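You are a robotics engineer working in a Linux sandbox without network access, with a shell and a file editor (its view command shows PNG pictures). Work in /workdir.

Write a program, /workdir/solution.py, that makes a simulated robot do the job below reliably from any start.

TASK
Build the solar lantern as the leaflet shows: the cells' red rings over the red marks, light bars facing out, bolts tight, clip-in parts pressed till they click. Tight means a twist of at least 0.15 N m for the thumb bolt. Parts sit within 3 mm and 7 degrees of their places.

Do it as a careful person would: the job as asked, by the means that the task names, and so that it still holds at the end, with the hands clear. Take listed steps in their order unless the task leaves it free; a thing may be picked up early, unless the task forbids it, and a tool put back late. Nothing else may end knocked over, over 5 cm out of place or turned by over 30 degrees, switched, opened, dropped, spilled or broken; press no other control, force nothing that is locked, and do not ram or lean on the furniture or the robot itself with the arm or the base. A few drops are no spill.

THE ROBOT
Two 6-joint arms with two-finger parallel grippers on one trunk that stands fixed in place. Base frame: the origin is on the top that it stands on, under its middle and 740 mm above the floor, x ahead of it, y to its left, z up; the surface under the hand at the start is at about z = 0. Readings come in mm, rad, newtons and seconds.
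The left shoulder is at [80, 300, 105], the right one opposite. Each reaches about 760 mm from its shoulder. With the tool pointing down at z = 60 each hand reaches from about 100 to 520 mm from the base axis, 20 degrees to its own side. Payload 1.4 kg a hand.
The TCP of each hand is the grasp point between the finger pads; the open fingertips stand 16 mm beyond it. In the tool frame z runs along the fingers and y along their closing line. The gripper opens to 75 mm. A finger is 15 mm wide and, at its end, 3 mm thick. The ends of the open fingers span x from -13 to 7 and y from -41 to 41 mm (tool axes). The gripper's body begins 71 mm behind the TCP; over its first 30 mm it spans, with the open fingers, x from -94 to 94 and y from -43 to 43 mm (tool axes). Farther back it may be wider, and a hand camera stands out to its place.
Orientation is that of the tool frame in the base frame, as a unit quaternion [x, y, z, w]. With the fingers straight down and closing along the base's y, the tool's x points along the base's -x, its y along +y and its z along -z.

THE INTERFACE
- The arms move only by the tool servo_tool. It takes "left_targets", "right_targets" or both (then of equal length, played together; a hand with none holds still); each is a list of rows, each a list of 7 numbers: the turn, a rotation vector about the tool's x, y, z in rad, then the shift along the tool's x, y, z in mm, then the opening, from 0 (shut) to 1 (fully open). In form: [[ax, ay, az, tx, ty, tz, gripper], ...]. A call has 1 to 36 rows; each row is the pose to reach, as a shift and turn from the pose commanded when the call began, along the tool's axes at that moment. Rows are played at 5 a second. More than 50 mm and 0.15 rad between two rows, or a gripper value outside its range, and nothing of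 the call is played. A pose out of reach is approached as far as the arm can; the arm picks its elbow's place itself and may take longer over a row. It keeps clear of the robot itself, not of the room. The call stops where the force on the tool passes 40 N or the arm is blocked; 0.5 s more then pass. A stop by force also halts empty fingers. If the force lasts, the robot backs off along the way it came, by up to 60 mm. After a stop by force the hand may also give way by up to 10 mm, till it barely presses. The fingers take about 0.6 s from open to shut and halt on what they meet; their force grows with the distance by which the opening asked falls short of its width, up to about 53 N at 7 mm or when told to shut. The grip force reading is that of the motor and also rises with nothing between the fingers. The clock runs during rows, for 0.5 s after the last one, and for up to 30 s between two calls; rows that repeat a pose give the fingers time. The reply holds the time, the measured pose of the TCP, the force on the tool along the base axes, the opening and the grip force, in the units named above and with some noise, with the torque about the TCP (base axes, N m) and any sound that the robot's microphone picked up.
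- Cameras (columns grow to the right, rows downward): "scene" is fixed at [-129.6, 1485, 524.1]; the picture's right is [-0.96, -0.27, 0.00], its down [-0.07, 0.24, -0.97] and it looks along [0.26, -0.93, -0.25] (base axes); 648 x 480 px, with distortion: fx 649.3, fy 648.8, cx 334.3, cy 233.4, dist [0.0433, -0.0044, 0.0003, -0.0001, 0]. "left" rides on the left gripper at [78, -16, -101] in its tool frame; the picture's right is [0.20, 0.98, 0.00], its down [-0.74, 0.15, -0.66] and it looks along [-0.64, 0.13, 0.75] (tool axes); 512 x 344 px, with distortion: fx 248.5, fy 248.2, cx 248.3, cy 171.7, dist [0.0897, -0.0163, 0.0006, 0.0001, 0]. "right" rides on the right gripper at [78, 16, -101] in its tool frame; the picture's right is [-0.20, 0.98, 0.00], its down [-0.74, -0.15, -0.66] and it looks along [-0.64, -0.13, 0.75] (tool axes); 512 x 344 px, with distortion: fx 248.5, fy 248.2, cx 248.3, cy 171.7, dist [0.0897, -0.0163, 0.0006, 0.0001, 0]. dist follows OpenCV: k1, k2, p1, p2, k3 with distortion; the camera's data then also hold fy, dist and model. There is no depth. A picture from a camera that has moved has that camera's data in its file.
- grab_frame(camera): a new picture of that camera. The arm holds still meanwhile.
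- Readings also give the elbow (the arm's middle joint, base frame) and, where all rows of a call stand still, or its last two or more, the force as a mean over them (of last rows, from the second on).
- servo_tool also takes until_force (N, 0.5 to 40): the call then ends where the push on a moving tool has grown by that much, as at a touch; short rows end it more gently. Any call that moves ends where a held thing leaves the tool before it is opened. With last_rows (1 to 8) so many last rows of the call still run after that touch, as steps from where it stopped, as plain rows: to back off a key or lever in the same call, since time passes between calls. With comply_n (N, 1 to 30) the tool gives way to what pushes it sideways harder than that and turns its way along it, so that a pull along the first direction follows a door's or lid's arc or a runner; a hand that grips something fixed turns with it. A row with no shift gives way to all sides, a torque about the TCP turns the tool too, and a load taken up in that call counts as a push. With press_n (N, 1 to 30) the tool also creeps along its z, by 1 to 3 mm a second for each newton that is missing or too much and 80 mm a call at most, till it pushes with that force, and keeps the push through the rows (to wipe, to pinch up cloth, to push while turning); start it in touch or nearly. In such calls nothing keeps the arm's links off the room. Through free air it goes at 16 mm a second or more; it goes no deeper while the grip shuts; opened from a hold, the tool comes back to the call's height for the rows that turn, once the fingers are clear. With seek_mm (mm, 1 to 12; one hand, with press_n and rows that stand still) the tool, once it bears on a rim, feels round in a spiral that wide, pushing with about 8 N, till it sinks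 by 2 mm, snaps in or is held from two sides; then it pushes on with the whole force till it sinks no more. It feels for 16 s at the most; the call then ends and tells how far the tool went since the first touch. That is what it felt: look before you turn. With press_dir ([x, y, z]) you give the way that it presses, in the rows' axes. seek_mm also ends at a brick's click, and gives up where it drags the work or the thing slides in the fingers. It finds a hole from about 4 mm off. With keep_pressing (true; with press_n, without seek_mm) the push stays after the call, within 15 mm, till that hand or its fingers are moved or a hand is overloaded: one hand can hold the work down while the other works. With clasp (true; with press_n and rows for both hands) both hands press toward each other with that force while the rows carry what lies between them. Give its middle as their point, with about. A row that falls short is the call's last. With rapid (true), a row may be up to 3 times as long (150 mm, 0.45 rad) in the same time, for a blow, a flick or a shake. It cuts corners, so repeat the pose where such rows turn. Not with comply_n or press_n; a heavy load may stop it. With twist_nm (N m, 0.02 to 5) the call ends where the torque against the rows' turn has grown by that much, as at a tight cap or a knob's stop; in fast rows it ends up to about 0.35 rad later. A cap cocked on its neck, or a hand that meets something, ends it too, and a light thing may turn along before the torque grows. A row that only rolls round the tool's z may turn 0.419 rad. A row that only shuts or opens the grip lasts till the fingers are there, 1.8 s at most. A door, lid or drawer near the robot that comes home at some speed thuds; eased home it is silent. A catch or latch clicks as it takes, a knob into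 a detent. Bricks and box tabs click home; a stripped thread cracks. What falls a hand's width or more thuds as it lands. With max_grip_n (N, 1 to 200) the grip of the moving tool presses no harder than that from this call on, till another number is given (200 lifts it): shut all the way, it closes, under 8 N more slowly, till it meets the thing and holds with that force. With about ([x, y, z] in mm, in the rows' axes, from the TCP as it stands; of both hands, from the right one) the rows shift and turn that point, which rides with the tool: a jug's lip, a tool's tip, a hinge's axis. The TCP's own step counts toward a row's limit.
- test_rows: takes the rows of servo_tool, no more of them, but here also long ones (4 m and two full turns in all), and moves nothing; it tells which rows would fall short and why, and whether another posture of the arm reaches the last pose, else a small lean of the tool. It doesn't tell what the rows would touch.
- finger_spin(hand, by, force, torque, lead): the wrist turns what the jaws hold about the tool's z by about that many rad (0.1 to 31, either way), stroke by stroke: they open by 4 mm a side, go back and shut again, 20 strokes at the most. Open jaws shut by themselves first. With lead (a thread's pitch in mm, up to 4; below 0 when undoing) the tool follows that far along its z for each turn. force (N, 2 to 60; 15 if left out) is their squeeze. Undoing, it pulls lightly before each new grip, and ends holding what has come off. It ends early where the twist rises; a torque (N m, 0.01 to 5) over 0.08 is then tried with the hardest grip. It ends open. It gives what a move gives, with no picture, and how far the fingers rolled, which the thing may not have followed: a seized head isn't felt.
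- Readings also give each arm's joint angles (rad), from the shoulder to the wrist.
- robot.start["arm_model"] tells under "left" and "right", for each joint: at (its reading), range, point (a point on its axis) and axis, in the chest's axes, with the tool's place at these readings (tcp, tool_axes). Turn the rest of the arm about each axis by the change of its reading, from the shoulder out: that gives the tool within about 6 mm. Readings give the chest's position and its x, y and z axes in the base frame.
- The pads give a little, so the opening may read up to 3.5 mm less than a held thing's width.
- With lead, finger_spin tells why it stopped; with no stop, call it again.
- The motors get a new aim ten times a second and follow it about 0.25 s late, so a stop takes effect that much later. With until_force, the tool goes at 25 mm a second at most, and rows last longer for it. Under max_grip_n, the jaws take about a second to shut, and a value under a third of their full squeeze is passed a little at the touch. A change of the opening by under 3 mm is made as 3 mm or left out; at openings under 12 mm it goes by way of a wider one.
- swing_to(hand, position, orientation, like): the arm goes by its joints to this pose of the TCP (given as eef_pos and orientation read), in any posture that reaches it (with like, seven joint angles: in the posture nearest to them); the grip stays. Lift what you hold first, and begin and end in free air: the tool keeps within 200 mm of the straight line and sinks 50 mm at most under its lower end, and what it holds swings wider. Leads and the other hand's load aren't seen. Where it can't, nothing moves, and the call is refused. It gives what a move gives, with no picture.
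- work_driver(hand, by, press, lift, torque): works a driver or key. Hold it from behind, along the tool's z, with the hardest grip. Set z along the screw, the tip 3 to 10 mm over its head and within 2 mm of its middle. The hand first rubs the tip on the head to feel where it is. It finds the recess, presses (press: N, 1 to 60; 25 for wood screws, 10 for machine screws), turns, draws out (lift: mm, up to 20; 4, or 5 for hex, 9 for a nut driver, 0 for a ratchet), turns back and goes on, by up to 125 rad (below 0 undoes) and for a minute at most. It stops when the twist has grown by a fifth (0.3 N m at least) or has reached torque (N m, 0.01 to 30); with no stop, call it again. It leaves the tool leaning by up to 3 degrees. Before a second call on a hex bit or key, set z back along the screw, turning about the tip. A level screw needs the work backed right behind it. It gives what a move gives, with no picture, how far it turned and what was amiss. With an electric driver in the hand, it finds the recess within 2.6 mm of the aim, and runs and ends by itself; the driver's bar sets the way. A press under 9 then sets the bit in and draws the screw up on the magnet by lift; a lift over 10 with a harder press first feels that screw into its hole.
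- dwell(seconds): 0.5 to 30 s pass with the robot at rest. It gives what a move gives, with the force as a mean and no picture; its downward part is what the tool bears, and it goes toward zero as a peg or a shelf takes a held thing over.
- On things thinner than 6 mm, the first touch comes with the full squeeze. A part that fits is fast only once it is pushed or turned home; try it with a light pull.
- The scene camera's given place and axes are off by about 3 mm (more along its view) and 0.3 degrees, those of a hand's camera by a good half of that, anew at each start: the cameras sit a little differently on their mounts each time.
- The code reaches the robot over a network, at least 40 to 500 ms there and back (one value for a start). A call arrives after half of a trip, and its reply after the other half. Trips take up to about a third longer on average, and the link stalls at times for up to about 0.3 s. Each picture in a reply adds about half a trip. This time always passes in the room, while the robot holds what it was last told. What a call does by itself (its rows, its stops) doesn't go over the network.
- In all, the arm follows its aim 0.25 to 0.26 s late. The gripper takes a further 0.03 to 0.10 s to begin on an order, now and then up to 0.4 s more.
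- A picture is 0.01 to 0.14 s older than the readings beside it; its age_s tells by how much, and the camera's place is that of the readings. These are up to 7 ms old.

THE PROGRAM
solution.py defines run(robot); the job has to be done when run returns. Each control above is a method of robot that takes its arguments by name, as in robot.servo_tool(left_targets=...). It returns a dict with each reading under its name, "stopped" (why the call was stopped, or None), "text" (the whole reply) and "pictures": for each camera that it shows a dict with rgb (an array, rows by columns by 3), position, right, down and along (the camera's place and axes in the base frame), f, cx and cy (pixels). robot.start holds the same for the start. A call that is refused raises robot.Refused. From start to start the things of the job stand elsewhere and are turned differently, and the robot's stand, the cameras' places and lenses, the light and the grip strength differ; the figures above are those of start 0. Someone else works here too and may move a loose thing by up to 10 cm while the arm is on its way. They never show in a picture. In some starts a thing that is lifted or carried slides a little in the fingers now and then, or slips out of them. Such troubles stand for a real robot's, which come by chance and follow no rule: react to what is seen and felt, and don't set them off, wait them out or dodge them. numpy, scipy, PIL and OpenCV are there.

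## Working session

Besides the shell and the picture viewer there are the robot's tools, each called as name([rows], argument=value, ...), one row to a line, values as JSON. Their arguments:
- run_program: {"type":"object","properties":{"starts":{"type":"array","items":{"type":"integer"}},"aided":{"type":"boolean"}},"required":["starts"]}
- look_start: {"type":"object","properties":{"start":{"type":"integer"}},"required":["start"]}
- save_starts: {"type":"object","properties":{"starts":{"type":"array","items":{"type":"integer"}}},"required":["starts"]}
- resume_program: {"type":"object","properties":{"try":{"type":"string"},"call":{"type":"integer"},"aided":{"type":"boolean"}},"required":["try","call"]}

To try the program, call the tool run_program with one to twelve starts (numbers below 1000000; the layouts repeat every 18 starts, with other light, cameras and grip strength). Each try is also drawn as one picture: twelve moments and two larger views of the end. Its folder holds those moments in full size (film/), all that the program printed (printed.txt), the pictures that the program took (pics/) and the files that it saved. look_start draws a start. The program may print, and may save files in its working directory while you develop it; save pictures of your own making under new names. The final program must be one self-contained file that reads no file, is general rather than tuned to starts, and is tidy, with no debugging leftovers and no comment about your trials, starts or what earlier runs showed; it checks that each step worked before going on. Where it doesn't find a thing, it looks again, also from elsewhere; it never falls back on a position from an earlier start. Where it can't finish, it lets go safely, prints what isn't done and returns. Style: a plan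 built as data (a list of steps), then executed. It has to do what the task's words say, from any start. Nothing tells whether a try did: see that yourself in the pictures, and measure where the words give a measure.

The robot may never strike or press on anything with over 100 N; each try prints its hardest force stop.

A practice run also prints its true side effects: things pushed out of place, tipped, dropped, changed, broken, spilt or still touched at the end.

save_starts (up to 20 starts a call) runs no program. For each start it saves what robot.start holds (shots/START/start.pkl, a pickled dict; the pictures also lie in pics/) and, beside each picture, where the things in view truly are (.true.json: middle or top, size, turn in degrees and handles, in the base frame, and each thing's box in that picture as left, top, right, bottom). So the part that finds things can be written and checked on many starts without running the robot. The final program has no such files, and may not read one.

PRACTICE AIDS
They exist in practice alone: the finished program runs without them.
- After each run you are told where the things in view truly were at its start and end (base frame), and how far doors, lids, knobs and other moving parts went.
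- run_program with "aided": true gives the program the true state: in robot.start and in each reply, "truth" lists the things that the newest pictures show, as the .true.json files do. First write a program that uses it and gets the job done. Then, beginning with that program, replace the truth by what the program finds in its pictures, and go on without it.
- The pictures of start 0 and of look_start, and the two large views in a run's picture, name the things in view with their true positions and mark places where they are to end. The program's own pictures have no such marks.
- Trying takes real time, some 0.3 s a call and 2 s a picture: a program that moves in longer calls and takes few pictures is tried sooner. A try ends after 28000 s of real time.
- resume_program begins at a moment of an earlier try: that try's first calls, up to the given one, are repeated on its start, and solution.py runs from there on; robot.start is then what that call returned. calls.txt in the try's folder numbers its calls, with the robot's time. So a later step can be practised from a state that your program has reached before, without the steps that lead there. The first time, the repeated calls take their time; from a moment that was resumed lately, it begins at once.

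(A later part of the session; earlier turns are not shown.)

```bash
cd /workdir; cat src/60* src/65*
```

```text
# ---------------------------------------------------------------- room to move

FAR = 20.0
TRUNK = np.array([(0, 0, z, 58) for z in range(0, 500, 40)], float)
STAND_BALLS = sum(link < 1 for link, *_ in LINK_BALLS)
UPPER_BALLS = sum(link < 2 for link, *_ in LINK_BALLS)


def ball_gaps(some, others):
    """The least gap between two sets of balls."""
    a, b = some[..., :3], others[..., :3]
    squares = (a ** 2).sum(-1)[..., None] + (b ** 2).sum(-1)[..., None, :] - 2 * a @ np.swapaxes(b, -1, -2)
    return (np.sqrt(np.maximum(squares, 0)) - some[..., 3:] - others[..., None, :, 3]).min((-1, -2))


def skin_balls(shape, place):
    return np.c_[apply(place, shape.skin), np.zeros(len(shape.skin))]


class Room:
    """The bench, the clutter and a list of (shape, pose); it tells how far an arm is from them, up to FAR."""

    def __init__(self, clutter, scene):
        self.clutter, self.scene = clutter, scene

    def gaps(self, balls, floor=True):
        points, radii = balls[..., :3].reshape(-1, 3), balls[..., 3].ravel()
        gaps = np.minimum(points[:, 2] - radii if floor else FAR + 0 * radii, FAR)
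        if self.clutter:
            gaps = np.minimum(gaps, self.clutter.distance(points) - radii)
        low, high = (points - radii[:, None]).min(0) - FAR, (points + radii[:, None]).max(0) + FAR
        for shape, place in self.scene:
            middle = apply(place, shape.middle)
            if (middle + shape.reach < low).any() or (middle - shape.reach > high).any():
                continue
            local = apply(inv(place), points)
            over = np.maximum(np.maximum(shape.low - local, local - shape.high), 0)
            rows = np.flatnonzero(np.einsum('pk,pk->p', over, over) < np.maximum(gaps + radii, 1e-3) ** 2)
            if len(rows):
                gaps[rows] = np.minimum(gaps[rows], shape.distance(local[rows]) - radii[rows])
        return gaps.reshape(balls.shape[:-1]).min(-1)

    def arm_gaps(self, arm, joints, opening, load=None):
        """For rows of joint readings; the load is a set of balls in the tool's frame."""
        hand = hand_balls(arm.sign, opening)
        if load is not None:
            hand = np.concatenate([hand, np.broadcast_to(load, hand.shape[:-2] + load.shape)], -2)
        links, hand = arm.link_balls(joints), carried(arm.pose_at(joints), hand)
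        moving = np.concatenate([links[:, UPPER_BALLS - 2:], hand], 1)
        own = np.minimum(ball_gaps(hand[:, ::-3], links[:, :UPPER_BALLS]), ball_gaps(moving[:, ::-3], TRUNK))
        return np.minimum(self.gaps(moving), own - 10)


def arms_apart(arm, joints, opening, load=None):
    """How far an arm would be from the other one, as that stands now."""
    def coarse(each, balls, extra):
        fingers = len(LINK_BALLS) + 2 * len(FINGER_BALLS)
        rows = np.r_[:len(LINK_BALLS), len(LINK_BALLS):fingers:5, fingers:balls.shape[-2]]
        return balls[..., rows, :] if extra is None else np.concatenate([balls[..., rows, :], extra], -2)

    other = arm.other
    own = coarse(arm, arm.balls(joints, opening), None if load is None else carried(arm.pose_at(joints), load[::4]))
    held = skin_balls(other.held.shape, other.held.pose())[::4] if other.held else None
    return ball_gaps(own, coarse(other, other.balls(other.joints, other.width), held))


SWEEP = np.array([450, 500, 380, 300, 240, 130])  # about how far the hand's parts go for a rad of each joint


def posture(arm, swivel, radius, height, lean, roll):
    return arm.joints_for(arm.base @ rot_z(swivel) @ shift(radius, 0, height) @ rot_y(-lean) @ rot_z(roll) @ DOWN)


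def waypoints(arm, start, end):
    """Postures by way of which an arm may get round things: its two ends raised, and high ones between."""
    points = []
    for joints in (start, end):
        tool = arm.pose_at(joints)
        points += [joints - (0, 0.1 * k, 0.04 * k, 0, 0, 0) for k in (1, 2, 4)]
        points += [arm.joints_for(shift(z=rise) @ tool) for rise in (30, 70)]
        points += [arm.joints_for(tool @ shift(z=-back)) for back in (30, 70)]
        for radius, height, lean in ((230, 170, 10), (260, 240, 30), (330, 320, 50)):
            high = posture(arm, arm.sign * joints[0] / DEG, radius, height, lean, 0)
            points += [np.r_[joints[0], high[1:5], other[5]] for other in (start, end)]
    points += [(start + end) / 2 - (0, 0.15 * k, 0.05 * k, 0, 0, 0) for k in (1, 2, 3)]
    return [joints for joints in points if joint_room(joints) > 0]


def find_route(room, arm, end, opening, load=None):
    """Corners in joint space from where an arm is to the end, clear of all; None if there are none."""
    def gaps(rows):
        return np.minimum(room.arm_gaps(arm, rows, opening, load), arms_apart(arm, rows, opening, load) - 25)

    nodes = np.array([arm.joints, end] + waypoints(arm, arm.joints, end))
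    at_nodes = gaps(nodes)
    lengths = norm((nodes[:, None] - nodes) * SWEEP)
    for margin in (16.0, 9.0, 4.0):
        costs = lengths + 60
        blocked = np.r_[False, False, at_nodes[2:] < np.minimum(margin, at_nodes[:2].min() + 0.1 * lengths[2:, :2].min(1))]
        costs[blocked] = costs[:, blocked] = np.inf
        clear = set()
        for _ in range(70):
            before = dijkstra(costs, indices=0, return_predecessors=True)[1]
            if before[1] < 0:
                break
            chain = [1]
            while chain[0]:
                chain.insert(0, before[chain[0]])
            for a, b in zip(chain, chain[1:]):
                if (a, b) in clear:
                    continue
                rows = np.linspace(nodes[a], nodes[b], 3 + int(lengths[a, b] / 18))
                allowed = at_nodes[:2] - 2 + 0.1 * norm((rows[:, None] - nodes[:2]) * SWEEP)
                if (gaps(rows) < np.minimum(allowed.min(1), margin)).any():
                    costs[a, b] = costs[b, a] = np.inf
                    break
                clear.add((a, b))
            else:
                return list(nodes[chain])
    return None


@functools.cache
def some_postures(sign):
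    """A fixed cloud of joint readings with the hand looking down or outward."""
    swivel, radius, height, lean, side, roll = np.random.default_rng(0).uniform(
        (-110, 110, 50, -15, -35, -112), (110, 560, 400, 85, 35, 112), (90000, 6)).T
    tools = spin(2, swivel * DEG) @ spin(1, -lean * DEG) @ spin(0, side * DEG) @ spin(2, roll * DEG) @ DOWN
    tools[:, :3, 3] = np.c_[radius * np.cos(swivel * DEG), radius * np.sin(swivel * DEG), height]
    joints = solve_joints(sign, tools)
    return joints[joint_room(joints) > 0.03]


def viewpoints(room, arm, points, span=190, pitch=40, unlike=()):
    """Joint readings from which an arm's camera sees some points well, the best first.

    It should look down on them by about pitch degrees, and from another side than the cameras that are unlike."""
    joints = some_postures(arm.sign)
    middle = points.mean(0)
    joints = joints[np.abs(wrap(arm.sign * joints[:, 0] / DEG - yaw_of(pose(np.outer(middle - arm.base[:3, 3], EX))))) < 70]
    cameras = arm.pose_at(joints) @ arm.camera.local
    ahead = (middle - cameras[:, None, :3, 3]) @ cameras[:, :3, :3]
    rows = np.flatnonzero((ahead[:, 0, 2] > 0.75 * norm(ahead[:, 0])) & (norm(ahead[:, 0]) < 2.4 * span))
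    joints, eyes = joints[rows], cameras[rows, :3, 3]
    ahead = (points - eyes[:, None]) @ cameras[rows, :3, :3]
    x, y = np.moveaxis(ahead[..., :2] / np.maximum(ahead[..., 2:], 1), -1, 0)
    shown = (np.abs(x) < 0.88) & (np.abs(y) < 0.6) & (np.abs(x) > 0.55 * (y + 0.24))
    toward = unit(eyes - middle)
    costs = (6 * (1 - shown.mean(1)) + 3 * np.abs(np.log(norm(eyes - middle) / span))
             + ((np.arcsin(toward[:, 2]) / DEG - pitch) / 22) ** 2 + norm((joints - arm.joints) * SWEEP) / 900)
    for eye in unlike:
        costs += 3 * (toward @ unit(eye - middle)) ** 4
    rows = np.argsort(costs)[:400]
    for batch in np.array_split(rows, 4) if len(rows) > 4 else ():
        batch = batch[(room.arm_gaps(arm, joints[batch], arm.opening) > 17)
                      & (arms_apart(arm, joints[batch], arm.opening) > 60)][:40]
        others = arm.other.balls(arm.other.joints, arm.other.width)
        for k in batch:
            rays, ranges = unit(points - eyes[k]), norm(points - eyes[k])
            along = np.clip(rays @ (others[:, :3] - eyes[k]).T, 0, ranges[:, None])
            hidden = (norm(eyes[k] + along[..., None] * rays[:, None] - others[:, :3]) < others[:, 3]).any(1)
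            hidden |= trace(room.scene, eyes[k], rays)[0] < ranges - 12
            costs[k] += 6 * (hidden & shown[k]).mean()
        yield from joints[batch[np.argsort(costs[batch])][:4]]
# ---------------------------------------------------------------- where and how a part is gripped

Pinch = namedtuple('Pinch', 'at axis width cost', defaults=(0.0,))
PINCHES = {
    'foot': [Pinch((x, 0, 7), EY, 56, abs(x) / 20) for x in (-30, 0, 30)],
    'cell': [Pinch((0, 0, 3.5), EX, 65), Pinch((0, 0, 0), EY, 18.4, 2)],
    'board': [Pinch((0, 0, 6), EX, 13), Pinch((0, 0, 6), EY, 13, 0.5)],
    'deck': [Pinch((x, 0, 11), EY, 56, abs(x) / 12) for x in (-25, 0, 25)],
    'stopper': [Pinch((0, 0, 10), EY, 20), Pinch((0, 0, 10), EX, 12)],
    'knob': [Pinch((0, 0, 9), EY, 15.4)],
    'core': [Pinch((0, 0, z), EY, 29.4) for z in (20, 29)],
    'bar': [Pinch((0, 0, z), axis, width, (47 - z) / 25) for z in (30, 39, 47) for axis, width in ((EX, 12), (EY, 3))],
    'globe': [Pinch((0, 0, z), EY, 49.2) for z in (42, 60)],
    'disc': [Pinch((0, 0, 13), EY, 49)],
    'pillar': [Pinch((0, 0, z), EY, 14) for z in (45, 60, 75)],
    'roof': [Pinch((x, 0, 8), EY, 56, abs(x) / 12) for x in (-25, 0, 25)],
    'bolt': [Pinch((0, 0, 134), EY, 21.3)] + [Pinch((0, 0, z), EY, 4.9, 1.5) for z in (60, 85, 110)],
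    'panel': [Pinch((0, 0, 2), EY, 44), Pinch((0, 0, 2), EX, 66, 1)],
    'handle': [Pinch((0, 0, 35), EZ, 9.5), Pinch((0, 0, 35), EY, 12.2)]
              + [Pinch((x, 0, 18), EX, 11.4, 2) for x in (-41.5, 41.5)],
}
PAD = np.array([(x, 0, z) for z in np.arange(-12.5, TIP, 1.5) for x in np.arange(-19, 7, 1.5)
                if x > np.interp(-z, -FINGER[:, 0], FINGER[:, 1])])
Grasps = namedtuple('Grasps', 'tool at width back cost')
Option = namedtuple('Option', 'cost tool opening extra')
Move = namedtuple('Move', 'cost arm hold width back pick place')


def twins_of(kind):
    """The turns that leave a part as it is."""
    return spin(2, np.arange(0, 360, 360 / (LOOKS[kind].turns or 24)) * DEG)


@functools.cache
def grasps_of(kind):
    """Tool poses in a part's frame. Each has the place and width of its grip, and how far to back off to be clear."""
    shape, found = SHAPES[kind], []
    hands = {pinch.width: hand_balls(1, pinch.width + 4) for pinch in PINCHES[kind]}
    for pinch, angle, reach in itertools.product(PINCHES[kind], range(0, 360, 6), (1.5, 3, 5, 9, 15)):
        across = EZ if pinch.axis[2] == 0 else EY
        along = -turn(pinch.axis * angle * DEG) @ across
        for way in (1, -1) if LOOKS[kind].turns % 2 else (1,):
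            tool = pose(np.c_[np.cross(way * pinch.axis, along), way * pinch.axis, along], pinch.at - along * (TIP - reach))
            balls = carried(tool, hands[pinch.width])
            if (shape.distance(balls[:, :3]) - balls[:, 3] < np.where(balls[:, 3] > 11.5, 4, 0.7)).any():
                continue
            sides = [shape.distance(apply(tool, PAD + side * EY * (pinch.width / 2 - 0.7))) < 0 for side in (-1, 1)]
            touched = PAD[sides[0] & sides[1]]
            if len(touched) < 6:
                continue
            local = apply(inv(tool), shape.skin)
            between = local[(np.abs(local[:, 1]) < pinch.width / 2 + 8) & (np.abs(local[:, 0] + 5) < 22), 2]
            back = TIP + 14 - max(np.r_[between, TIP - reach].min(), -35)
            cost = pinch.cost + 9 / np.sqrt(touched.var(0).sum()) + 1.5 / min(reach, 7) + 0.5 * (1 + along[2])
            found.append((tool, pinch.at, pinch.width, back, cost))
    return Grasps(*map(np.array, zip(*found)))


def reach_costs(arm, *stages):
    """The cost of an arm's passing through tool poses; infinite where it cannot."""
    room = np.min([joint_room(arm.joints_for(tools)) for tools in np.broadcast_arrays(*stages)], 0)
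    return np.where(room > 0.005, 0.03 / (np.abs(room) + 0.012), np.inf)


def gap_costs(gaps, least):
    return np.where(gaps > least, 2.5 / (np.maximum(gaps - least, 0) + 1), np.inf)


def raised(tools, heights):
    out = tools + np.zeros(np.shape(heights) + (1, 1))
    out[..., 2, 3] += heights
    return out


def backed(tools, lengths):
    out = tools.copy()
    out[..., :3, 3] -= tools[..., :3, 2] * np.asarray(lengths)[..., None]
    return out


class Pick:
    """The ways of taking a part from where it lies. Extra is the skew of the fingers against its faces."""

    def __init__(self, room, kind, place, lift):
        self.room, self.lift = Room(room.clutter, room.scene + [(SHAPES[kind], place)]), lift
        self.without = room
        self.twins = place @ twins_of(kind)
        self.extras = np.array([0, 8, -8, 16, -16] if LOOKS[kind].turns else [0])

    def survey(self, arm, grasps):
        """Tool poses and their costs without regard to collisions, by grasp, twin and extra."""
        pivots = np.array([shift(*apply(inv(tool), at)) for tool, at in zip(grasps.tool, grasps.at)])[:, None]
        skewed = grasps.tool[:, None] @ pivots @ spin(0, self.extras * DEG) @ np.linalg.inv(pivots)
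        tools = self.twins[:, None] @ skewed[:, None]
        costs = np.full(tools.shape[:3], np.inf)
        rows = (tools[..., 2, 2] < 0.2) & (tools[..., 2, 3] > 3)
        backs = np.broadcast_to(grasps.back[:, None, None], rows.shape)[rows]
        costs[rows] = reach_costs(arm, tools[rows], backed(tools[rows], backs), raised(tools[rows], self.lift))
        return tools, costs + np.abs(self.extras) / 3 + (1 + tools[..., 2, 2])

    def check(self, arm, tools, widths, backs, _):
        """The costs of collisions and the openings to use."""
        costs, openings = np.full(len(tools), np.inf), widths.copy()
        for slack, price in ((18, 0), (11, 0.5), (6, 2)):
            rows = np.flatnonzero(costs > price + 0.8)
            wide = np.minimum(widths[rows] + slack, FULL_OPENING)
            trial = price + gap_costs(self.room.arm_gaps(arm, arm.joints_for(tools[rows]), wide), 0.8) if len(rows) else 0
            better = trial < costs[rows]
            costs[rows], openings[rows] = np.minimum(trial, costs[rows]), np.where(better, wide, openings[rows])
        for share in (0.5, 1):
            for room, stage, wide in ((self.room, backed(tools, share * backs), openings),
                                      (self.without, raised(tools, share * self.lift), widths)):
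                rows = np.flatnonzero(np.isfinite(costs))
                if len(rows):
                    costs[rows] += 0.4 * gap_costs(room.arm_gaps(arm, arm.joints_for(stage[rows]), wide[rows]), 0.8)
        return costs, openings


class Place:
    """The ways of lowering a part to one of some goals. Extra is the height over the goal at which it is let go."""

    def __init__(self, room, kind, goals, hover, drop):
        self.room, self.hover, self.kind = room, hover, kind
        self.twins = (np.array(goals)[:, None] @ twins_of(kind)).reshape(-1, 4, 4)
        self.extras = np.unique(np.linspace(0, drop, 4))

    def survey(self, arm, grasps):
        seated = self.twins @ grasps.tool[:, None]
        tools = raised(seated[:, :, None], self.extras)
        costs = np.full(tools.shape[:3], np.inf)
        rows = (seated[..., 2, 2] < 0.2) & (seated[..., 2, 3] > -self.extras[-1])
        backs = np.broadcast_to(grasps.back[:, None], rows.shape)[rows]
        lowest = tools[rows][:, len(self.extras) // 2]
        costs[rows] = reach_costs(arm, raised(seated[rows], self.hover), lowest, backed(lowest, backs))[:, None]
        return tools, costs + 2 * self.extras / max(self.extras[-1], 1) + 2 * (1 + tools[..., 2, 2])

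    def check(self, arm, tools, widths, backs, extras):
        costs, openings = np.full(len(tools), np.inf), widths.copy()
        widest = np.maximum(widths, 22 * (self.kind == 'bolt'))
        for slack, price in ((12, 0), (6, 0.5), (3.5, 1.5)):
            rows = np.flatnonzero(costs > price + 0.8)
            wide = np.minimum(widest[rows] + slack, FULL_OPENING)
            trial = price + gap_costs(self.room.arm_gaps(arm, arm.joints_for(tools[rows]), wide), 0.5) if len(rows) else 0
            better = trial < costs[rows]
            costs[rows], openings[rows] = np.minimum(trial, costs[rows]), np.where(better, wide, openings[rows])
        for share in (0.5, 1):
            for stage, wide in ((backed(tools, share * backs), openings), (raised(tools, share * (self.hover - extras)), widths)):
                rows = np.flatnonzero(np.isfinite(costs))
                if len(rows):
                    joints = np.nan_to_num(arm.joints_for(stage[rows]))
                    costs[rows] += 0.4 * gap_costs(self.room.arm_gaps(arm, joints, wide[rows]), 0.5)
        return costs, openings


def best_options(end, arm, grasps, rows, tools, costs, most=12):
    """For each of some grasps, its best way at one end of a move."""
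    flat = costs[rows].reshape(len(rows), -1)
    chosen = [(k, column) for k, line in enumerate(flat)
              for column in spread_over(np.argsort(line)[:np.isfinite(line).sum()], most)]
    which, columns = np.array(chosen).T
    tools = tools[rows].reshape(len(rows), -1, 4, 4)[which, columns]
    extras = end.extras[columns % len(end.extras)]
    more, openings = end.check(arm, tools, grasps.width[rows][which], grasps.back[rows][which], extras)
    options = [Option(*values) for values in zip(flat[which, columns] + more, tools, openings, extras)]
    return [min((option for option, owner in zip(options, which) if owner == k), key=lambda option: option.cost)
            for k in range(len(rows))]


def spread_over(values, most):
    return values[np.unique(np.linspace(0, len(values) - 1, most).astype(int))]


def some_grasps(kind, most=800):
    grasps = grasps_of(kind)
    rows = np.random.default_rng(0).permutation(len(grasps.cost))[:most]
    return Grasps(*[column[rows] for column in grasps])


def end_costs(end, arm, grasps):
    """The cost of each grasp at one end of a move."""
    tools, costs = end.survey(arm, grasps)
    totals = costs.min((1, 2))
    rows = np.flatnonzero(np.isfinite(totals))
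    if len(rows):
        totals[rows] = [option.cost for option in best_options(end, arm, grasps, rows, tools, costs, 4)]
    return totals


def spot_costs(arm, kind, grasps, costs, spots, seat, scene, hover, drop=0):
    """For each spot, the least cost of a grasp on a part that sits in a scene there. The grasps have their own costs."""
    twins = twins_of(kind)[::1 if LOOKS[kind].turns else 3]
    local = raised(seat @ twins @ grasps.tool[:, None], drop)
    which, twin = np.nonzero(np.isfinite(costs)[:, None] & (local[..., 2, 2] < 0.2))
    if not len(which):
        return np.full(len(spots), np.inf)
    local = local[which, twin]
    gaps = Room(None, scene).gaps(carried(local, hand_balls(arm.sign, grasps.width[which] + 5)))
    costs = costs[which] + gap_costs(gaps, 0.5) + 2 * (1 + local[:, 2, 2])
    rows = np.argsort(costs)[:np.isfinite(costs).sum()]
    rows = np.r_[rows[:25], spread_over(rows[25:], 75)] if len(rows) > 100 else rows
    tools = spots[:, None] @ local[rows]
    reach = reach_costs(arm, tools, raised(tools, hover - drop), backed(tools, grasps.back[which[rows]]))
    return (costs[rows] + reach).min(1, initial=np.inf)


def plan_move(arms, grasps, pick, place, limit=np.inf):
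    """The cheapest way for an arm to take a part and to put it down; either end may be None."""
    best = None
    for arm in arms:
        surveys = [end and end.survey(arm, grasps) for end in (pick, place)]
        bounds = grasps.cost + sum(survey[1].min((1, 2)) + 0.5 for survey in surveys if survey)
        order = np.argsort(bounds)
        for first in range(0, len(order), 16):
            rows = order[first:first + 16]
            rows = rows[bounds[rows] < limit - 0.3]
            if not len(rows):
                break
            totals, ends = grasps.cost[rows], []
            for end, survey in zip((pick, place), surveys):
                options = np.full(len(rows), None)
                open_rows = np.flatnonzero(totals < limit)
                if end and len(open_rows):
                    for k, option in zip(open_rows, best_options(end, arm, grasps, rows[open_rows], *survey)):
                        options[k] = option
                        totals[k] += option.cost
                ends.append(options)
            k = np.argmin(totals)
            if totals[k] < limit:
                limit, row = totals[k], rows[k]
                best = Move(limit, arm, grasps.tool[row], grasps.width[row], grasps.back[row], ends[0][k], ends[1][k])
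    return best
```

```bash
cd /workdir; cat src/70* src/75* src/78* src/80* src/85*; cat dev/dbg.py dev/x_run.py dev/mk.sh
```

```text
# ---------------------------------------------------------------- looking about and getting about

SURVEY = {  # swivel, radius and roll of each hand for the first look at the bench
    'left': [(45, 230, -50), (15, 290, 0), (30, 290, 50), (15, 230, 50), (-30, 170, -50), (-60, 230, 50), (-45, 290, 100)],
    'right': [(-30, 170, -50), (0, 230, -100), (15, 170, -50), (45, 290, -100), (15, 290, 0), (30, 230, 50), (-15, 170, 100)],
}
LOOSE_KINDS = ('deck', 'foot', 'roof', 'tray', 'pillar rack', 'bar rack', 'handle', 'disc', 'globe', 'core', 'stopper', 'knob')
IN_SEAT = spread_of(0.5, 0.5, 0.4, 0.7, 0.7, 1)
HALF_TURN = rot_z(180)


class Trouble(Exception):
    pass


class Bench:
    """The robot with all that it knows of the bench."""

    def __init__(self, robot):
        self.robot, self.belief, self.clutter = robot, Belief(), Clutter()
        left, right = self.arms = [Arm(robot, self.belief, side) for side in SURVEY]
        left.other, right.other = right, left
        self.things = [Thing(self.belief, kind) for kind in LOOSE_KINDS]
        for holder in [self.one(kind) for kind in SEATS]:
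            for kind, seat in SEATS[holder.kind]:
                self.things.append(Thing(self.belief, kind))
                self.things[-1].put(holder, seat, IN_SEAT)
        self.eyes = Eyes(self.belief, self.things)

    def one(self, kind):
        return next(thing for thing in self.things if thing.kind == kind)

    def family(self, thing):
        """A thing and all that it carries."""
        return [thing] + [each for other in self.things if other.parent is thing for each in self.family(other)]

    def room(self, *without):
        return Room(self.clutter, [(thing.shape, thing.pose()) for thing in self.things
                                   if thing.known and thing not in without])

    def load(self, arm):
        return arm.held and np.vstack([skin_balls(thing.shape, inv(arm.hand.pose()) @ thing.pose())
                                       for thing in self.family(arm.held)])

    def rest_posture(self, arm):
        return posture(arm, -25 * arm.sign, 210, 200, 20, 0)

    def travel(self, arm, joints, opening=None):
        """Takes an arm to some joint readings round all that is known. Tells whether it got there."""
        opening = arm.opening if opening is None else opening
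        for attempt in range(3):
            room = self.room(*self.family(arm.held) if arm.held else ())
            wide = arm.width if arm.held else max(opening, arm.opening)
            route = find_route(room, arm, joints, wide, self.load(arm))
            if route is None:
                other = arm.other
                if other.held or norm(other.joints - self.rest_posture(other)) < 0.1 or attempt:
                    return False
                route = find_route(self.room(), other, self.rest_posture(other), other.opening)
                if route:
                    other.follow(other.joint_line(route))
                continue
            if arm.adrift:
                arm.anchor()
            if arm.follow(arm.joint_line(route), opening) and norm((arm.joints - joints) * SWEEP) < 15:
                return True
        return False

    def snap(self, arm):
        reply = self.robot.grab_frame(camera=arm.side)
        for each in self.arms:
            each.settle()
        return View(arm, reply['pictures'][arm.side])

    def view_of(self, arm, points, **wishes):
        """Takes a free hand's camera to where it sees some points. Gives the picture, or None."""
        if arm.opening > 1:
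            self.travel(arm, arm.joints, 0)
        for joints in itertools.islice(viewpoints(self.room(), arm, points, **wishes), 4):
            if self.travel(arm, joints, 0):
                return self.snap(arm)
        return None

    def survey(self):
        views = []
        for arm in self.arms:
            arm.anchor()
            arm.follow(arm.joint_line([arm.joints, posture(arm, arm.sign * arm.joints[0] / DEG, 240, 200, 15, 0)]), 0)
        for arm in self.arms:
            for swivel, radius, roll in SURVEY[arm.side]:
                arm.follow(arm.joint_line([arm.joints, posture(arm, swivel, radius, 200, 15, roll)]))
                views.append(self.snap(arm))
            arm.follow(arm.joint_line([arm.joints, self.rest_posture(arm)]))
        for kind in LOOSE_KINDS:
            self.find(views, self.one(kind))
        for view in views:
            self.clutter.note(view, self.things)
        for thing in self.things:
            if thing.known:
                self.read_details(views, thing)
        return views

    def find(self, views, thing, rests=None):
        """Looks in some pictures for a thing, with all that it carries."""
        if thing.kind in SPARE_SEATS and self.one('tray').known:
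            before = self.belief.save()
            thing.put(self.one('tray'), SPARE_SEATS[thing.kind], IN_SEAT)
            thing.known = True
            if np.mean([self.eyes.observe(view, thing) or 0 for view in self.eyes.best_views(views, thing, 3)] or 0) > 0.5:
                return True
            self.belief.restore(before)
        family, own = self.family(thing), thing.shape
        thing.shape = Shape(*[solid.moved(inv(thing.pose()) @ each.pose()) for each in family for solid in each.shape.solids])
        for each in family:
            each.known = False
        found = self.eyes.find(views, thing, rests or thing.looks.rests[:1])
        thing.shape = own
        for each in family:
            each.known = found
        return found

    def read_details(self, views, thing):
        """Settles which way round a thing lies, and where the foot has its red marks."""
        if thing.kind in ('deck', 'cell', 'bar'):
            turned, lead = self.eyes.prefer(views, thing, [(thing.shape, UPRIGHT), (thing.shape, HALF_TURN)])
            if turned and lead > 0.04:
                thing.put(thing.parent, thing.local @ HALF_TURN, self.belief.covariance[thing.slots, thing.slots].copy())
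            return lead
        if thing.kind == 'foot':
            self.marks = []
            for y in CELL_YS:
                places = [(CELL_X + way * MARK_OFFSET, y) for way in (1, -1)]
                self.marks.append(places[self.eyes.prefer(views, thing, [(foot_shape([xy]), UPRIGHT) for xy in places])[0]])
            thing.shape = foot_shape(self.marks)
# ---------------------------------------------------------------- taking and placing

SQUEEZE = {'globe': 20}
IN_GRIP = np.diag(1 / np.array([np.inf, 0.3, np.inf, 1 * DEG, np.inf, 1 * DEG]) ** 2)


def say(*words):
    print(*words, flush=True)


class Hands(Bench):
    def lift_of(self, part):
        """How far a part has to rise to be clear of its holder."""
        sunk = part.parent.shape.high[2] - part.local[2, 3] + part.shape.floor(part.local) if part.parent else 0
        return 22 + max(sunk, 0)

    def pick_of(self, part):
        return Pick(self.room(*self.family(part)), part.kind, part.pose(), self.lift_of(part))

    def take(self, part, move):
        """Grips a part and lifts it. Tells whether the hand holds it."""
        arm, pick = move.arm, move.pick
        grasp, planned = inv(part.pose()) @ pick.tool, part.pose()
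        if not self.travel(arm, arm.joints_for(backed(pick.tool, move.back)), pick.opening):
            raise Trouble(f'no way to the {part.kind}')
        view = self.snap(arm)
        root = part.parent or part
        root.loosen(level_doubt(root.pose(), 1, 0.1, 0.1, 1))
        if part.parent:
            self.eyes.observe(view, part.parent)
        score = self.eyes.observe(view, part)
        dbg('pre', self, view, [part], score, twist_of(inv(planned) @ part.pose()))
        if score is None or score < 0.5:
            part.known = False
            return False
        planned = part.pose()
        self.read_details([view], part) if part.kind != 'foot' else None
        if norm(twist_of(inv(planned) @ part.pose())[3:]) > 1:
            return False
        tool = part.pose() @ grasp
        arm.slide_to(backed(tool, move.back - 6))
        arm.slide_to(backed(tool, 5), 10)
        arm.home_on(backed(tool, 5), 1.0, 2)
        arm.slide_to(tool, 3, free=False)
        dbg('at', twist_of(inv(tool) @ arm.hand.pose()))
        lift = self.lift_of(part)
        arm.settle()
        part.hang_on(arm.hand)
        arm.grip(0, SQUEEZE.get(part.kind, 200))
        dbg('width', arm.width, move.width)
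        arm.held = part
        self.align(part, arm, move.hold, grasp)
        arm.slide_to(raised(arm.hand.pose(), lift), 10)
        if not -4.5 < arm.width - move.width < 2:
            raise Trouble('missed')
        return True

    def align(self, part, arm, hold, grasp):
        """The fingers centre a part and turn its faces their way."""
        wanted = min((inv(twin @ hold) for twin in twins_of(part.kind)),
                     key=lambda local: norm(turn_of(local[:3, :3].T @ inv(grasp)[:3, :3])))
        to_part = adjoint(inv(part.local))
        part.loosen(to_part @ spread_of(0.8, 4, 0.8, 8, 1.5, 5) @ to_part.T)
        to_tool = adjoint(wanted)
        self.belief.learn(part, arm.hand, wanted, to_tool.T @ IN_GRIP @ to_tool)

    def sight(self, arm, anchors, points):
        """Looks at a held part and at the lantern with both hands' cameras."""
        part = arm.held
        to_part = adjoint(inv(part.local))
        part.loosen(to_part @ spread_of(1, 0.2, 1, 0.4, 2, 0.4) @ to_part.T)
        helper = self.view_of(arm.other, points, pitch=30, unlike=[arm.camera.pose()[:3, 3]])
        scores = []
        for view in [self.snap(arm)] + [helper] * bool(helper):
            scores.append([self.eyes.observe(view, thing) for thing in [*anchors, part]])
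            dbg('sight', self, view, [*anchors, part], scores[-1], twist_of(part.local))
        return scores

    def push(self, arm, force, point, path=None, rows=6):
        """Winds the arm up to press down with a force at a point in the tool's frame, then lets off."""
        start, place = arm.aim, arm.joints
        wound = arm.give(place, -force * EZ, point)
        heard = len(arm.sounds)
        arm.play([start + wound * share for share in (*np.linspace(0, 1, rows + 1)[1:], 1, 1)])
        dbg('pushed', arm.hand.pose()[:3, 3] - arm.pose_at(place)[:3, 3], arm.force)
        arm.play([arm.aim + (arm.joints - arm.aim) * share for share in (0.4, 0.7, 0.85)])
        dbg('let off', arm.hand.pose()[:3, 3] - arm.pose_at(place)[:3, 3], arm.force)
        return arm.sounds[heard:]

    def let_go(self, arm, opening, back):
        part = arm.held
        arm.play([arm.aim + (arm.joints - arm.aim) * 0.7])
        arm.grip(opening)
        arm.held = None
        arm.slide_to(backed(arm.hand.pose(), back), 10)
        return part
# ---------------------------------------------------------------- choosing places on the bench

REGRASP = 12.0


def free_spots(room, shape, rest, places, headings, clear=14):
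    """Poses on the bare bench at which a shape has room, and a cost for what stands near them."""
    spots = np.array([shift(x, y) @ rot_z(heading) for x, y in places for heading in headings])
    skin = spread_over(apply(rest, shape.skin), 80)
    skin[:, 2] = 0
    bare = room.clutter.is_bare(carried(spots, np.c_[skin, skin[:, 2]])[..., :3].reshape(-1, 3)).reshape(len(spots), -1)
    gaps = room.gaps(carried(spots, np.c_[skin + 22 * EZ, np.full(len(skin), 8)]), floor=False)
    low = room.gaps(carried(spots, np.c_[skin + 6 * EZ, np.zeros(len(skin))]), floor=False)
    rows = (low > clear) & (gaps > clear - 8) & (bare.mean(1) > 0.3)
    funnel = [(*apply(rest, shape.middle)[:2], z, radius) for z, radius in ((45, 70), (100, 100), (160, 130))]
    crowding = sum(np.maximum(10 - room.gaps(carried(spots[rows], [ball]), floor=False), 0) for ball in funnel)
    return spots[rows], crowding / 25 + (FAR - low[rows]) / 4


def table_grasps(arm, kind, grasps, rest):
    """The grasps' costs with the part lying free on the bench."""
    tools = shift(z=SHAPES[kind].floor(rest)) @ rest @ twins_of(kind)[::1 if LOOKS[kind].turns else 6] @ grasps.tool[:, None]
    gaps = Room(None, []).gaps(carried(tools, hand_balls(arm.sign, grasps.width[:, None] + 10)))
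    return gap_costs(gaps, 0.8).min(1)
# ---------------------------------------------------------------- the plan

# seat: the part's pose in the foot's frame. entry: the height over the seat at which it first meets what takes it.
# drop: how far over the seat it may be let go. press: the push that sends it home, in N.
Step = namedtuple('Step', 'name kind host seat entry drop press')
PLAN = [
    Step('first cell', 'cell', 'foot', shift(CELL_X, CELL_YS[0], 14.7), 9, 3, 0),
    Step('second cell', 'cell', 'foot', shift(CELL_X, CELL_YS[1], 14.7), 9, 3, 0),
    Step('dimmer board', 'board', 'foot', shift(38, 0, 12.2), 3, 1, 0),
    Step('deck', 'deck', 'foot', shift(0, 0, 15), 31, 0, 0),
    Step('port stopper', 'stopper', 'deck', shift(-38, 0, 29.6), 5.8, 3, 0),
    Step('dimmer knob', 'knob', 'deck', shift(38, 0, 35.6), 10.5, 3, 0),
    Step('lamp core', 'core', 'deck', shift(0, 0, 39.7), 14.3, 0, 0),
    *[Step(f'light bar {k + 1}', 'bar', 'lamp core', rot_z(90 * k) @ shift(0, -11.05, 41.7), 36, 24, 0) for k in range(4)],
    Step('globe', 'globe', 'deck', shift(0, 0, 35.4), 58.3, 0, 0),
    Step('mirror disc', 'disc', 'globe', shift(0, 0, 100.4), 9, 0, 0),
    *[Step(f'pillar {k + 1}', 'pillar', 'deck', shift(x, 0, 35.4), 7.7, 0, 0) for k, x in enumerate(BOLT_XS)],
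    Step('roof', 'roof', 'deck', shift(0, 0, 117.5), 6, 0, 0),
    *[Step(f'thumb bolt {k + 1}', 'bolt', 'roof', shift(x, 0, 12), 121.5, 75, 0) for k, x in enumerate(BOLT_XS)],
    Step('solar panel', 'panel', 'roof', shift(0, 0, 131.9), 1.6, 3, 0),
    Step('handle', 'handle', 'roof', shift(0, 0, 133.5), 7.6, 3, 0),
]
class Builder(Hands):
    def __init__(self, robot):
        super().__init__(robot)
        self.foot = self.one('foot')
        self.placed = {'foot': (self.foot, UPRIGHT)}

    def goal(self, step):
        host, seat = self.placed[step.host]
        return host.pose() @ inv(seat) @ step.seat

    def anchors(self, step):
        names = dict.fromkeys(['foot', 'deck', 'roof', step.host])
        return [self.placed[name][0] for name in names if name in self.placed]

    def rate_sites(self, steps):
        """Poses for the foot, with the costs of doing the steps there."""
        lantern = self.family(self.foot)
        places = [(x, y) for x in range(150, 431, 28) for y in range(-180, 331, 34)]
        sites, costs = free_spots(self.room(*lantern), self.foot.shape, UPRIGHT, places, range(0, 360, 20))
        keep = np.argsort(costs + norm(sites[:, :2, 3] - (230, 0)) / 40)[:360]
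        sites, costs = np.r_[[self.foot.pose()], sites[keep]], np.r_[0, costs[keep]]
        scene = [(thing.shape, inv(self.foot.pose()) @ thing.pose()) for thing in lantern]
        gone, table = list(lantern), {}
        for step in steps:
            part = next((thing for thing in self.things if thing.kind == step.kind and thing not in gone), None)
            gone.append(part)
            if part.known and step.kind not in ('knob', 'core', 'globe', 'disc', 'pillar'):
                grasps, least = some_grasps(step.kind), np.inf
                pick = Pick(self.room(*gone), step.kind, part.pose(), self.lift_of(part))
                for arm in self.arms:
                    picks = end_costs(pick, arm, grasps)
                    if step.kind in ('stopper', 'handle'):
                        picks = np.minimum(picks, REGRASP / 2 + table_grasps(arm, step.kind, grasps, part.looks.rests[0]))
                    least = np.minimum(least, spot_costs(arm, step.kind, grasps, grasps.cost + picks, sites, step.seat, scene,
                                                         step.entry + 12, min(step.drop, 16)))
                costs = costs + np.minimum(least, 40)
                table[step.name] = least
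            scene = scene + [(part.shape, step.seat)]
        return sites, costs, table

    def set_down(self, part, goal):
        """Moves a part to another place on the bench."""
        for attempt in range(3):
            place = Place(self.room(*self.family(part)), part.kind, [goal], 22, 0)
            move = plan_move(self.arms, grasps_of(part.kind), self.pick_of(part), place)
            if not move:
                return False
            dbg('plan', 'shift ' + part.kind, move)
            if self.take(part, move):
                break
        arm = move.arm
        goal = min((goal @ twin for twin in twins_of(part.kind)),
                   key=lambda each: norm(turn_of((each @ inv(part.local))[:3, :3].T @ move.place.tool[:3, :3])))
        if not self.travel(arm, arm.joints_for(raised(goal @ inv(part.local), 22))):
            raise Trouble('no way')
        view = self.snap(arm)
        dbg('sight', self, view, [part], self.eyes.observe(view, part), twist_of(part.local))
        arm.slide_to(raised(goal @ inv(part.local), 4), 6)
        arm.slide_to(raised(goal @ inv(part.local), -2), 2, free=False)
        dbg('down', twist_of(inv(goal) @ part.pose()))
        rest = rot_z(yaw_of(part.pose() @ inv(goal))) @ goal
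        rest[:2, 3] = part.pose()[:2, 3]
        self.let_go(arm, move.place.opening, move.back)
        part.lay(rest, 3, 3)
        view = self.snap(arm)
        dbg('after', self, view, [part], self.eyes.observe(view, part), twist_of(inv(goal) @ part.pose()))
        return True

    def stand_foot(self, steps):
        sites, costs, _ = self.rate_sites(steps)
        costs[0] -= 4
        for row in np.argsort(costs)[:12]:
            if row == 0 or self.set_down(self.foot, sites[row]):
                return

    def relay(self, part, step):
        """Lays a part down so that a hand can take it the way that its step needs."""
        grasps, room = some_grasps(part.kind), self.room(part)
        pick, place = self.pick_of(part), Place(room, part.kind, [self.goal(step)], step.entry + 12, step.drop)
        picks, places = ([grasps.cost + end_costs(end, arm, grasps) for arm in self.arms] for end in (pick, place))
        spots = [(x, y) for x in range(180, 461, 56) for y in range(-330, 451, 60)]
        options = []
        for number, rest in enumerate(part.looks.rests):
            rest = shift(z=part.shape.floor(rest)) @ rest
            frames, costs = free_spots(room, part.shape, rest, spots, range(0, 360, 30), 18)
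            rows = np.argsort(costs + norm(frames[:, :2, 3] - part.middle()[:2]) / 300)[:240]
            frames, costs = frames[rows], costs[rows] + 3 * number
            for end in (picks, places):
                costs += np.min([spot_costs(arm, part.kind, grasps, own, frames, rest, [], 22)
                                 for arm, own in zip(self.arms, end)], 0)
            options += [(cost, frame @ rest) for cost, frame in zip(costs, frames) if np.isfinite(cost)]
        for _, goal in sorted(options, key=lambda option: option[0])[:25]:
            if plan_move(self.arms, grasps, Pick(room, part.kind, goal, 22), place) and self.set_down(part, goal):
                return True
        return False

    def plan_step(self, step):
        best = None, None
        for part in self.things:
            if part.kind == step.kind and part.known and not part.built:
                place = Place(self.room(part), step.kind, [self.goal(step)], step.entry + 12, step.drop)
                move = plan_move(self.arms, grasps_of(step.kind), self.pick_of(part), place, best[1].cost - 0.5 if best[1] else np.inf)
                best = (part, move) if move else best
        return best

    def fit_part(self, step):
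        for attempt in range(3):
            part, move = self.plan_step(step)
            if not move:
                if self.relay(next(thing for thing in self.things if thing.kind == step.kind and not thing.built), step):
                    continue
                raise Trouble('no plan')
            dbg('plan', step.name, move)
            twin = inv(self.goal(step)) @ raised(move.place.tool, -move.place.extra) @ inv(move.hold)
            if self.take(part, move):
                break
        arm = move.arm
        twin = min((twin @ each for each in twins_of(part.kind)),
                   key=lambda t: norm(turn_of((self.goal(step) @ t @ inv(part.local))[:3, :3].T @ move.place.tool[:3, :3])))

        def tool(height):
            return raised(self.goal(step) @ twin @ inv(part.local), height)

        def offset():
            goal = self.goal(step) @ twin
            return np.r_[part.pose()[:3, 3] - goal[:3, 3], turn_of(part.pose()[:3, :3] @ goal[:3, :3].T) / DEG]

        if not self.travel(arm, arm.joints_for(tool(step.entry + 12))):
            raise Trouble('no way to the lantern')
        self.foot.loosen(level_doubt(self.foot.pose(), 1.5, 0.1, 0.1, 1))
        lowest = part.shape.skin[part.shape.skin[:, 2] < part.shape.low[2] + 25]
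        points = np.vstack([apply(part.pose(), spread_over(lowest, 20)), apply(raised(self.goal(step), step.entry), spread_over(lowest, 20))])
        self.sight(arm, self.anchors(step), points)
        dbg('offset', offset())
        arm.slide_to(tool(step.entry + 3), 4)
        arm.home_on(tool(step.entry + 3), 0.5)
        dbg('over', offset())
        depth = max(move.place.extra, step.entry - 5)
        arm.slide_to(tool(depth - 2), 2, free=False)
        dbg('down', offset())
        tip = apply(part.local, (0, 0, part.shape.low[2]))
        for radius in (1.5, 3):
            if offset()[2] < max(depth + 0.8, step.entry - 2):
                break
            angles = np.linspace(0, 6 * np.pi, 30)
            path = [arm.joints_for(shift(r * np.cos(a), r * np.sin(a)) @ tool(offset()[2] - 0.5))
                    for a, r in zip(angles, radius * np.minimum(1, np.minimum(angles / 10, (6 * np.pi - angles) / 2)))]
            wound = arm.give(arm.joints, -3 * EZ, tip)
            arm.play([aim + wound for aim in arm.led(path)])
            dbg('spiral', offset())
        if move.place.extra < step.entry - 5:
            arm.slide_to(tool(move.place.extra - 1.5), 4, free=False)
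            dbg('home', offset())
        if move.place.extra == 0:
            self.push(arm, 22, tip)
            dbg('pressed', offset())
        host, seat = self.placed[step.host]
        self.let_go(arm, move.place.opening, move.back)
        part.put(host, inv(seat) @ step.seat @ twin, spread_of(1, 1, 2, 2, 2, 2))
        part.built = True
        self.placed[step.name] = part, step.seat @ twin
        self.foot.loosen(level_doubt(self.foot.pose(), 1.5, 0.1, 0.1, 1))
        for view in (self.snap(arm), self.snap(arm.other)):
            scores = [self.eyes.observe(view, thing) for thing in [*self.anchors(step), part]]
            dbg('after', self, view, [*self.anchors(step), part], scores, twist_of(inv(step.seat @ twin) @ inv(self.foot.pose()) @ part.pose()))
import pickle,os,io,time
np.set_printoptions(precision=1,suppress=True,linewidth=200)
DBG={'n':0,'f':None,'robot':None,'t0':time.time()}
def fmt(x):
    if isinstance(x,np.ndarray): return str(np.r_[x[:3],x[3:]/DEG] if x.shape==(6,) and np.abs(x[3:]).max()<0.3 and DBG.get('tw') else x)
    if isinstance(x,(float,np.floating)): return f'{x:.2f}'
    if isinstance(x,(list,tuple)) and not hasattr(x,'_fields'): return '['+' '.join(map(fmt,x))+']'
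    if isinstance(x,Move):
        f=lambda o:f'lean {np.degrees(np.arccos(-o.tool[2,2])):.0f} x{o.extra:.0f} o{o.opening:.0f} c{o.cost:.1f}' if o else '-'
        return f'{x.arm.side} c{x.cost:.1f} w{x.width:.0f} | {f(x.pick)} | {f(x.place)}'
    if isinstance(x,Thing): return x.kind
    return str(x)
def dbg(tag,*a):
    n=len(DBG['robot'].log)-1+DBG['n'] if DBG['robot'] else 0
    DBG['tw']=tag in('pre','sight','after','at')
    if a and isinstance(a[0],Bench):
        b,view,things=a[:3]; a=(view.arm.side[0],)+a[3:]
        os.makedirs('ov',exist_ok=True); cam=view.camera()
        P=[Outline(view.picture,cam,view.scene(t,b.things),0,3.0).pixels for t in things if t.known and view.share_in_sight(t.shape,t.pose())>0]
        np.savez_compressed(f'ov/{n:04d}_{view.arm.side[0]}_{tag}.npz',rgb=view.picture.rgb.astype(np.uint8),*P)
    with open('dbg.txt','a') as f: print(n,tag,*map(fmt,a),file=f)
class Rec:
    "logs every call"
    def __init__(s,robot): s.r=robot; s.start=robot.start; s.Refused=robot.Refused; s.log=[('start',{},robot.start)]; DBG['robot']=s
    def __getattr__(s,name):
        if name.startswith('__'): raise AttributeError(name)
        f=getattr(s.r,name)
        def g(**kw):
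            try: r=f(**kw)
            except s.Refused as e: s.log.append((name,kw,{'refused':str(e)})); dbg('REFUSED',name,e); raise
            s.log.append((name,kw,r))
            x=[l for l in r['text'].split('\n') if l and not l.startswith(('time','left_','right_','chest')) and 'joints allow' not in l]
            if x and name!='grab_frame': dbg('#',' | '.join(x)[:300])
            return r
        return g
    def save(s): pickle.dump(s.log,open('log.pkl','wb'))
class Pk(pickle.Pickler):
    def persistent_id(s,o):
        if isinstance(o,Rec): return ('robot',0)
        if isinstance(o,type) and globals().get(o.__name__) is o and o.__module__==Rec.__module__: return ('g',o.__name__)
        if isinstance(o,Shape):
            for k,v in SHAPES.items():
                if v is o: return ('shape',k)
        if isinstance(o,Looks):
            for k,v in LOOKS.items():
                if v is o: return ('looks',k)
class Upk(pickle.Unpickler):
    def persistent_load(s,p): return DBG['robot'] if p[0]=='robot' else globals()[p[1]] if p[0]=='g' else SHAPES[p[1]] if p[0]=='shape' else LOOKS[p[1]]
def keep_state(b,tag):
    n=len(DBG['robot'].log)-1+DBG['n']; os.makedirs('st',exist_ok=True)
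    with open(f'st/{n:04d}.pkl','wb') as f: Pk(f).dump(b)
    dbg('STATE',tag,f"t={time.time()-DBG['t0']:.0f}")
def load_state(path):
    DBG['n']=int(os.path.basename(path)[:4]); return Upk(open(path,'rb')).load()
RESUME=None; UPTO=7; SKIP=()
def run(robot):
    R=Rec(robot)
    try:
        if RESUME: b=load_state(RESUME)
        else: b=Builder(R); b.survey(); b.stand_foot(PLAN); keep_state(b,'survey')
        for step in PLAN[:UPTO]:
            if step.name in b.placed or step.name in SKIP: continue
            b.fit_part(step); keep_state(b,step.name)
    finally: R.save()
#!/bin/bash
# builds solution.py from src and the given dev files
cd /workdir; python3 - "$@" <<'P'
import glob,sys
open('solution.py','w').write('\n\n'.join(open(f).read() for f in sorted(glob.glob('src/*.py'))+['dev/'+a+'.py' for a in sys.argv[1:]]))
P
python3 -m py_compile solution.py
```

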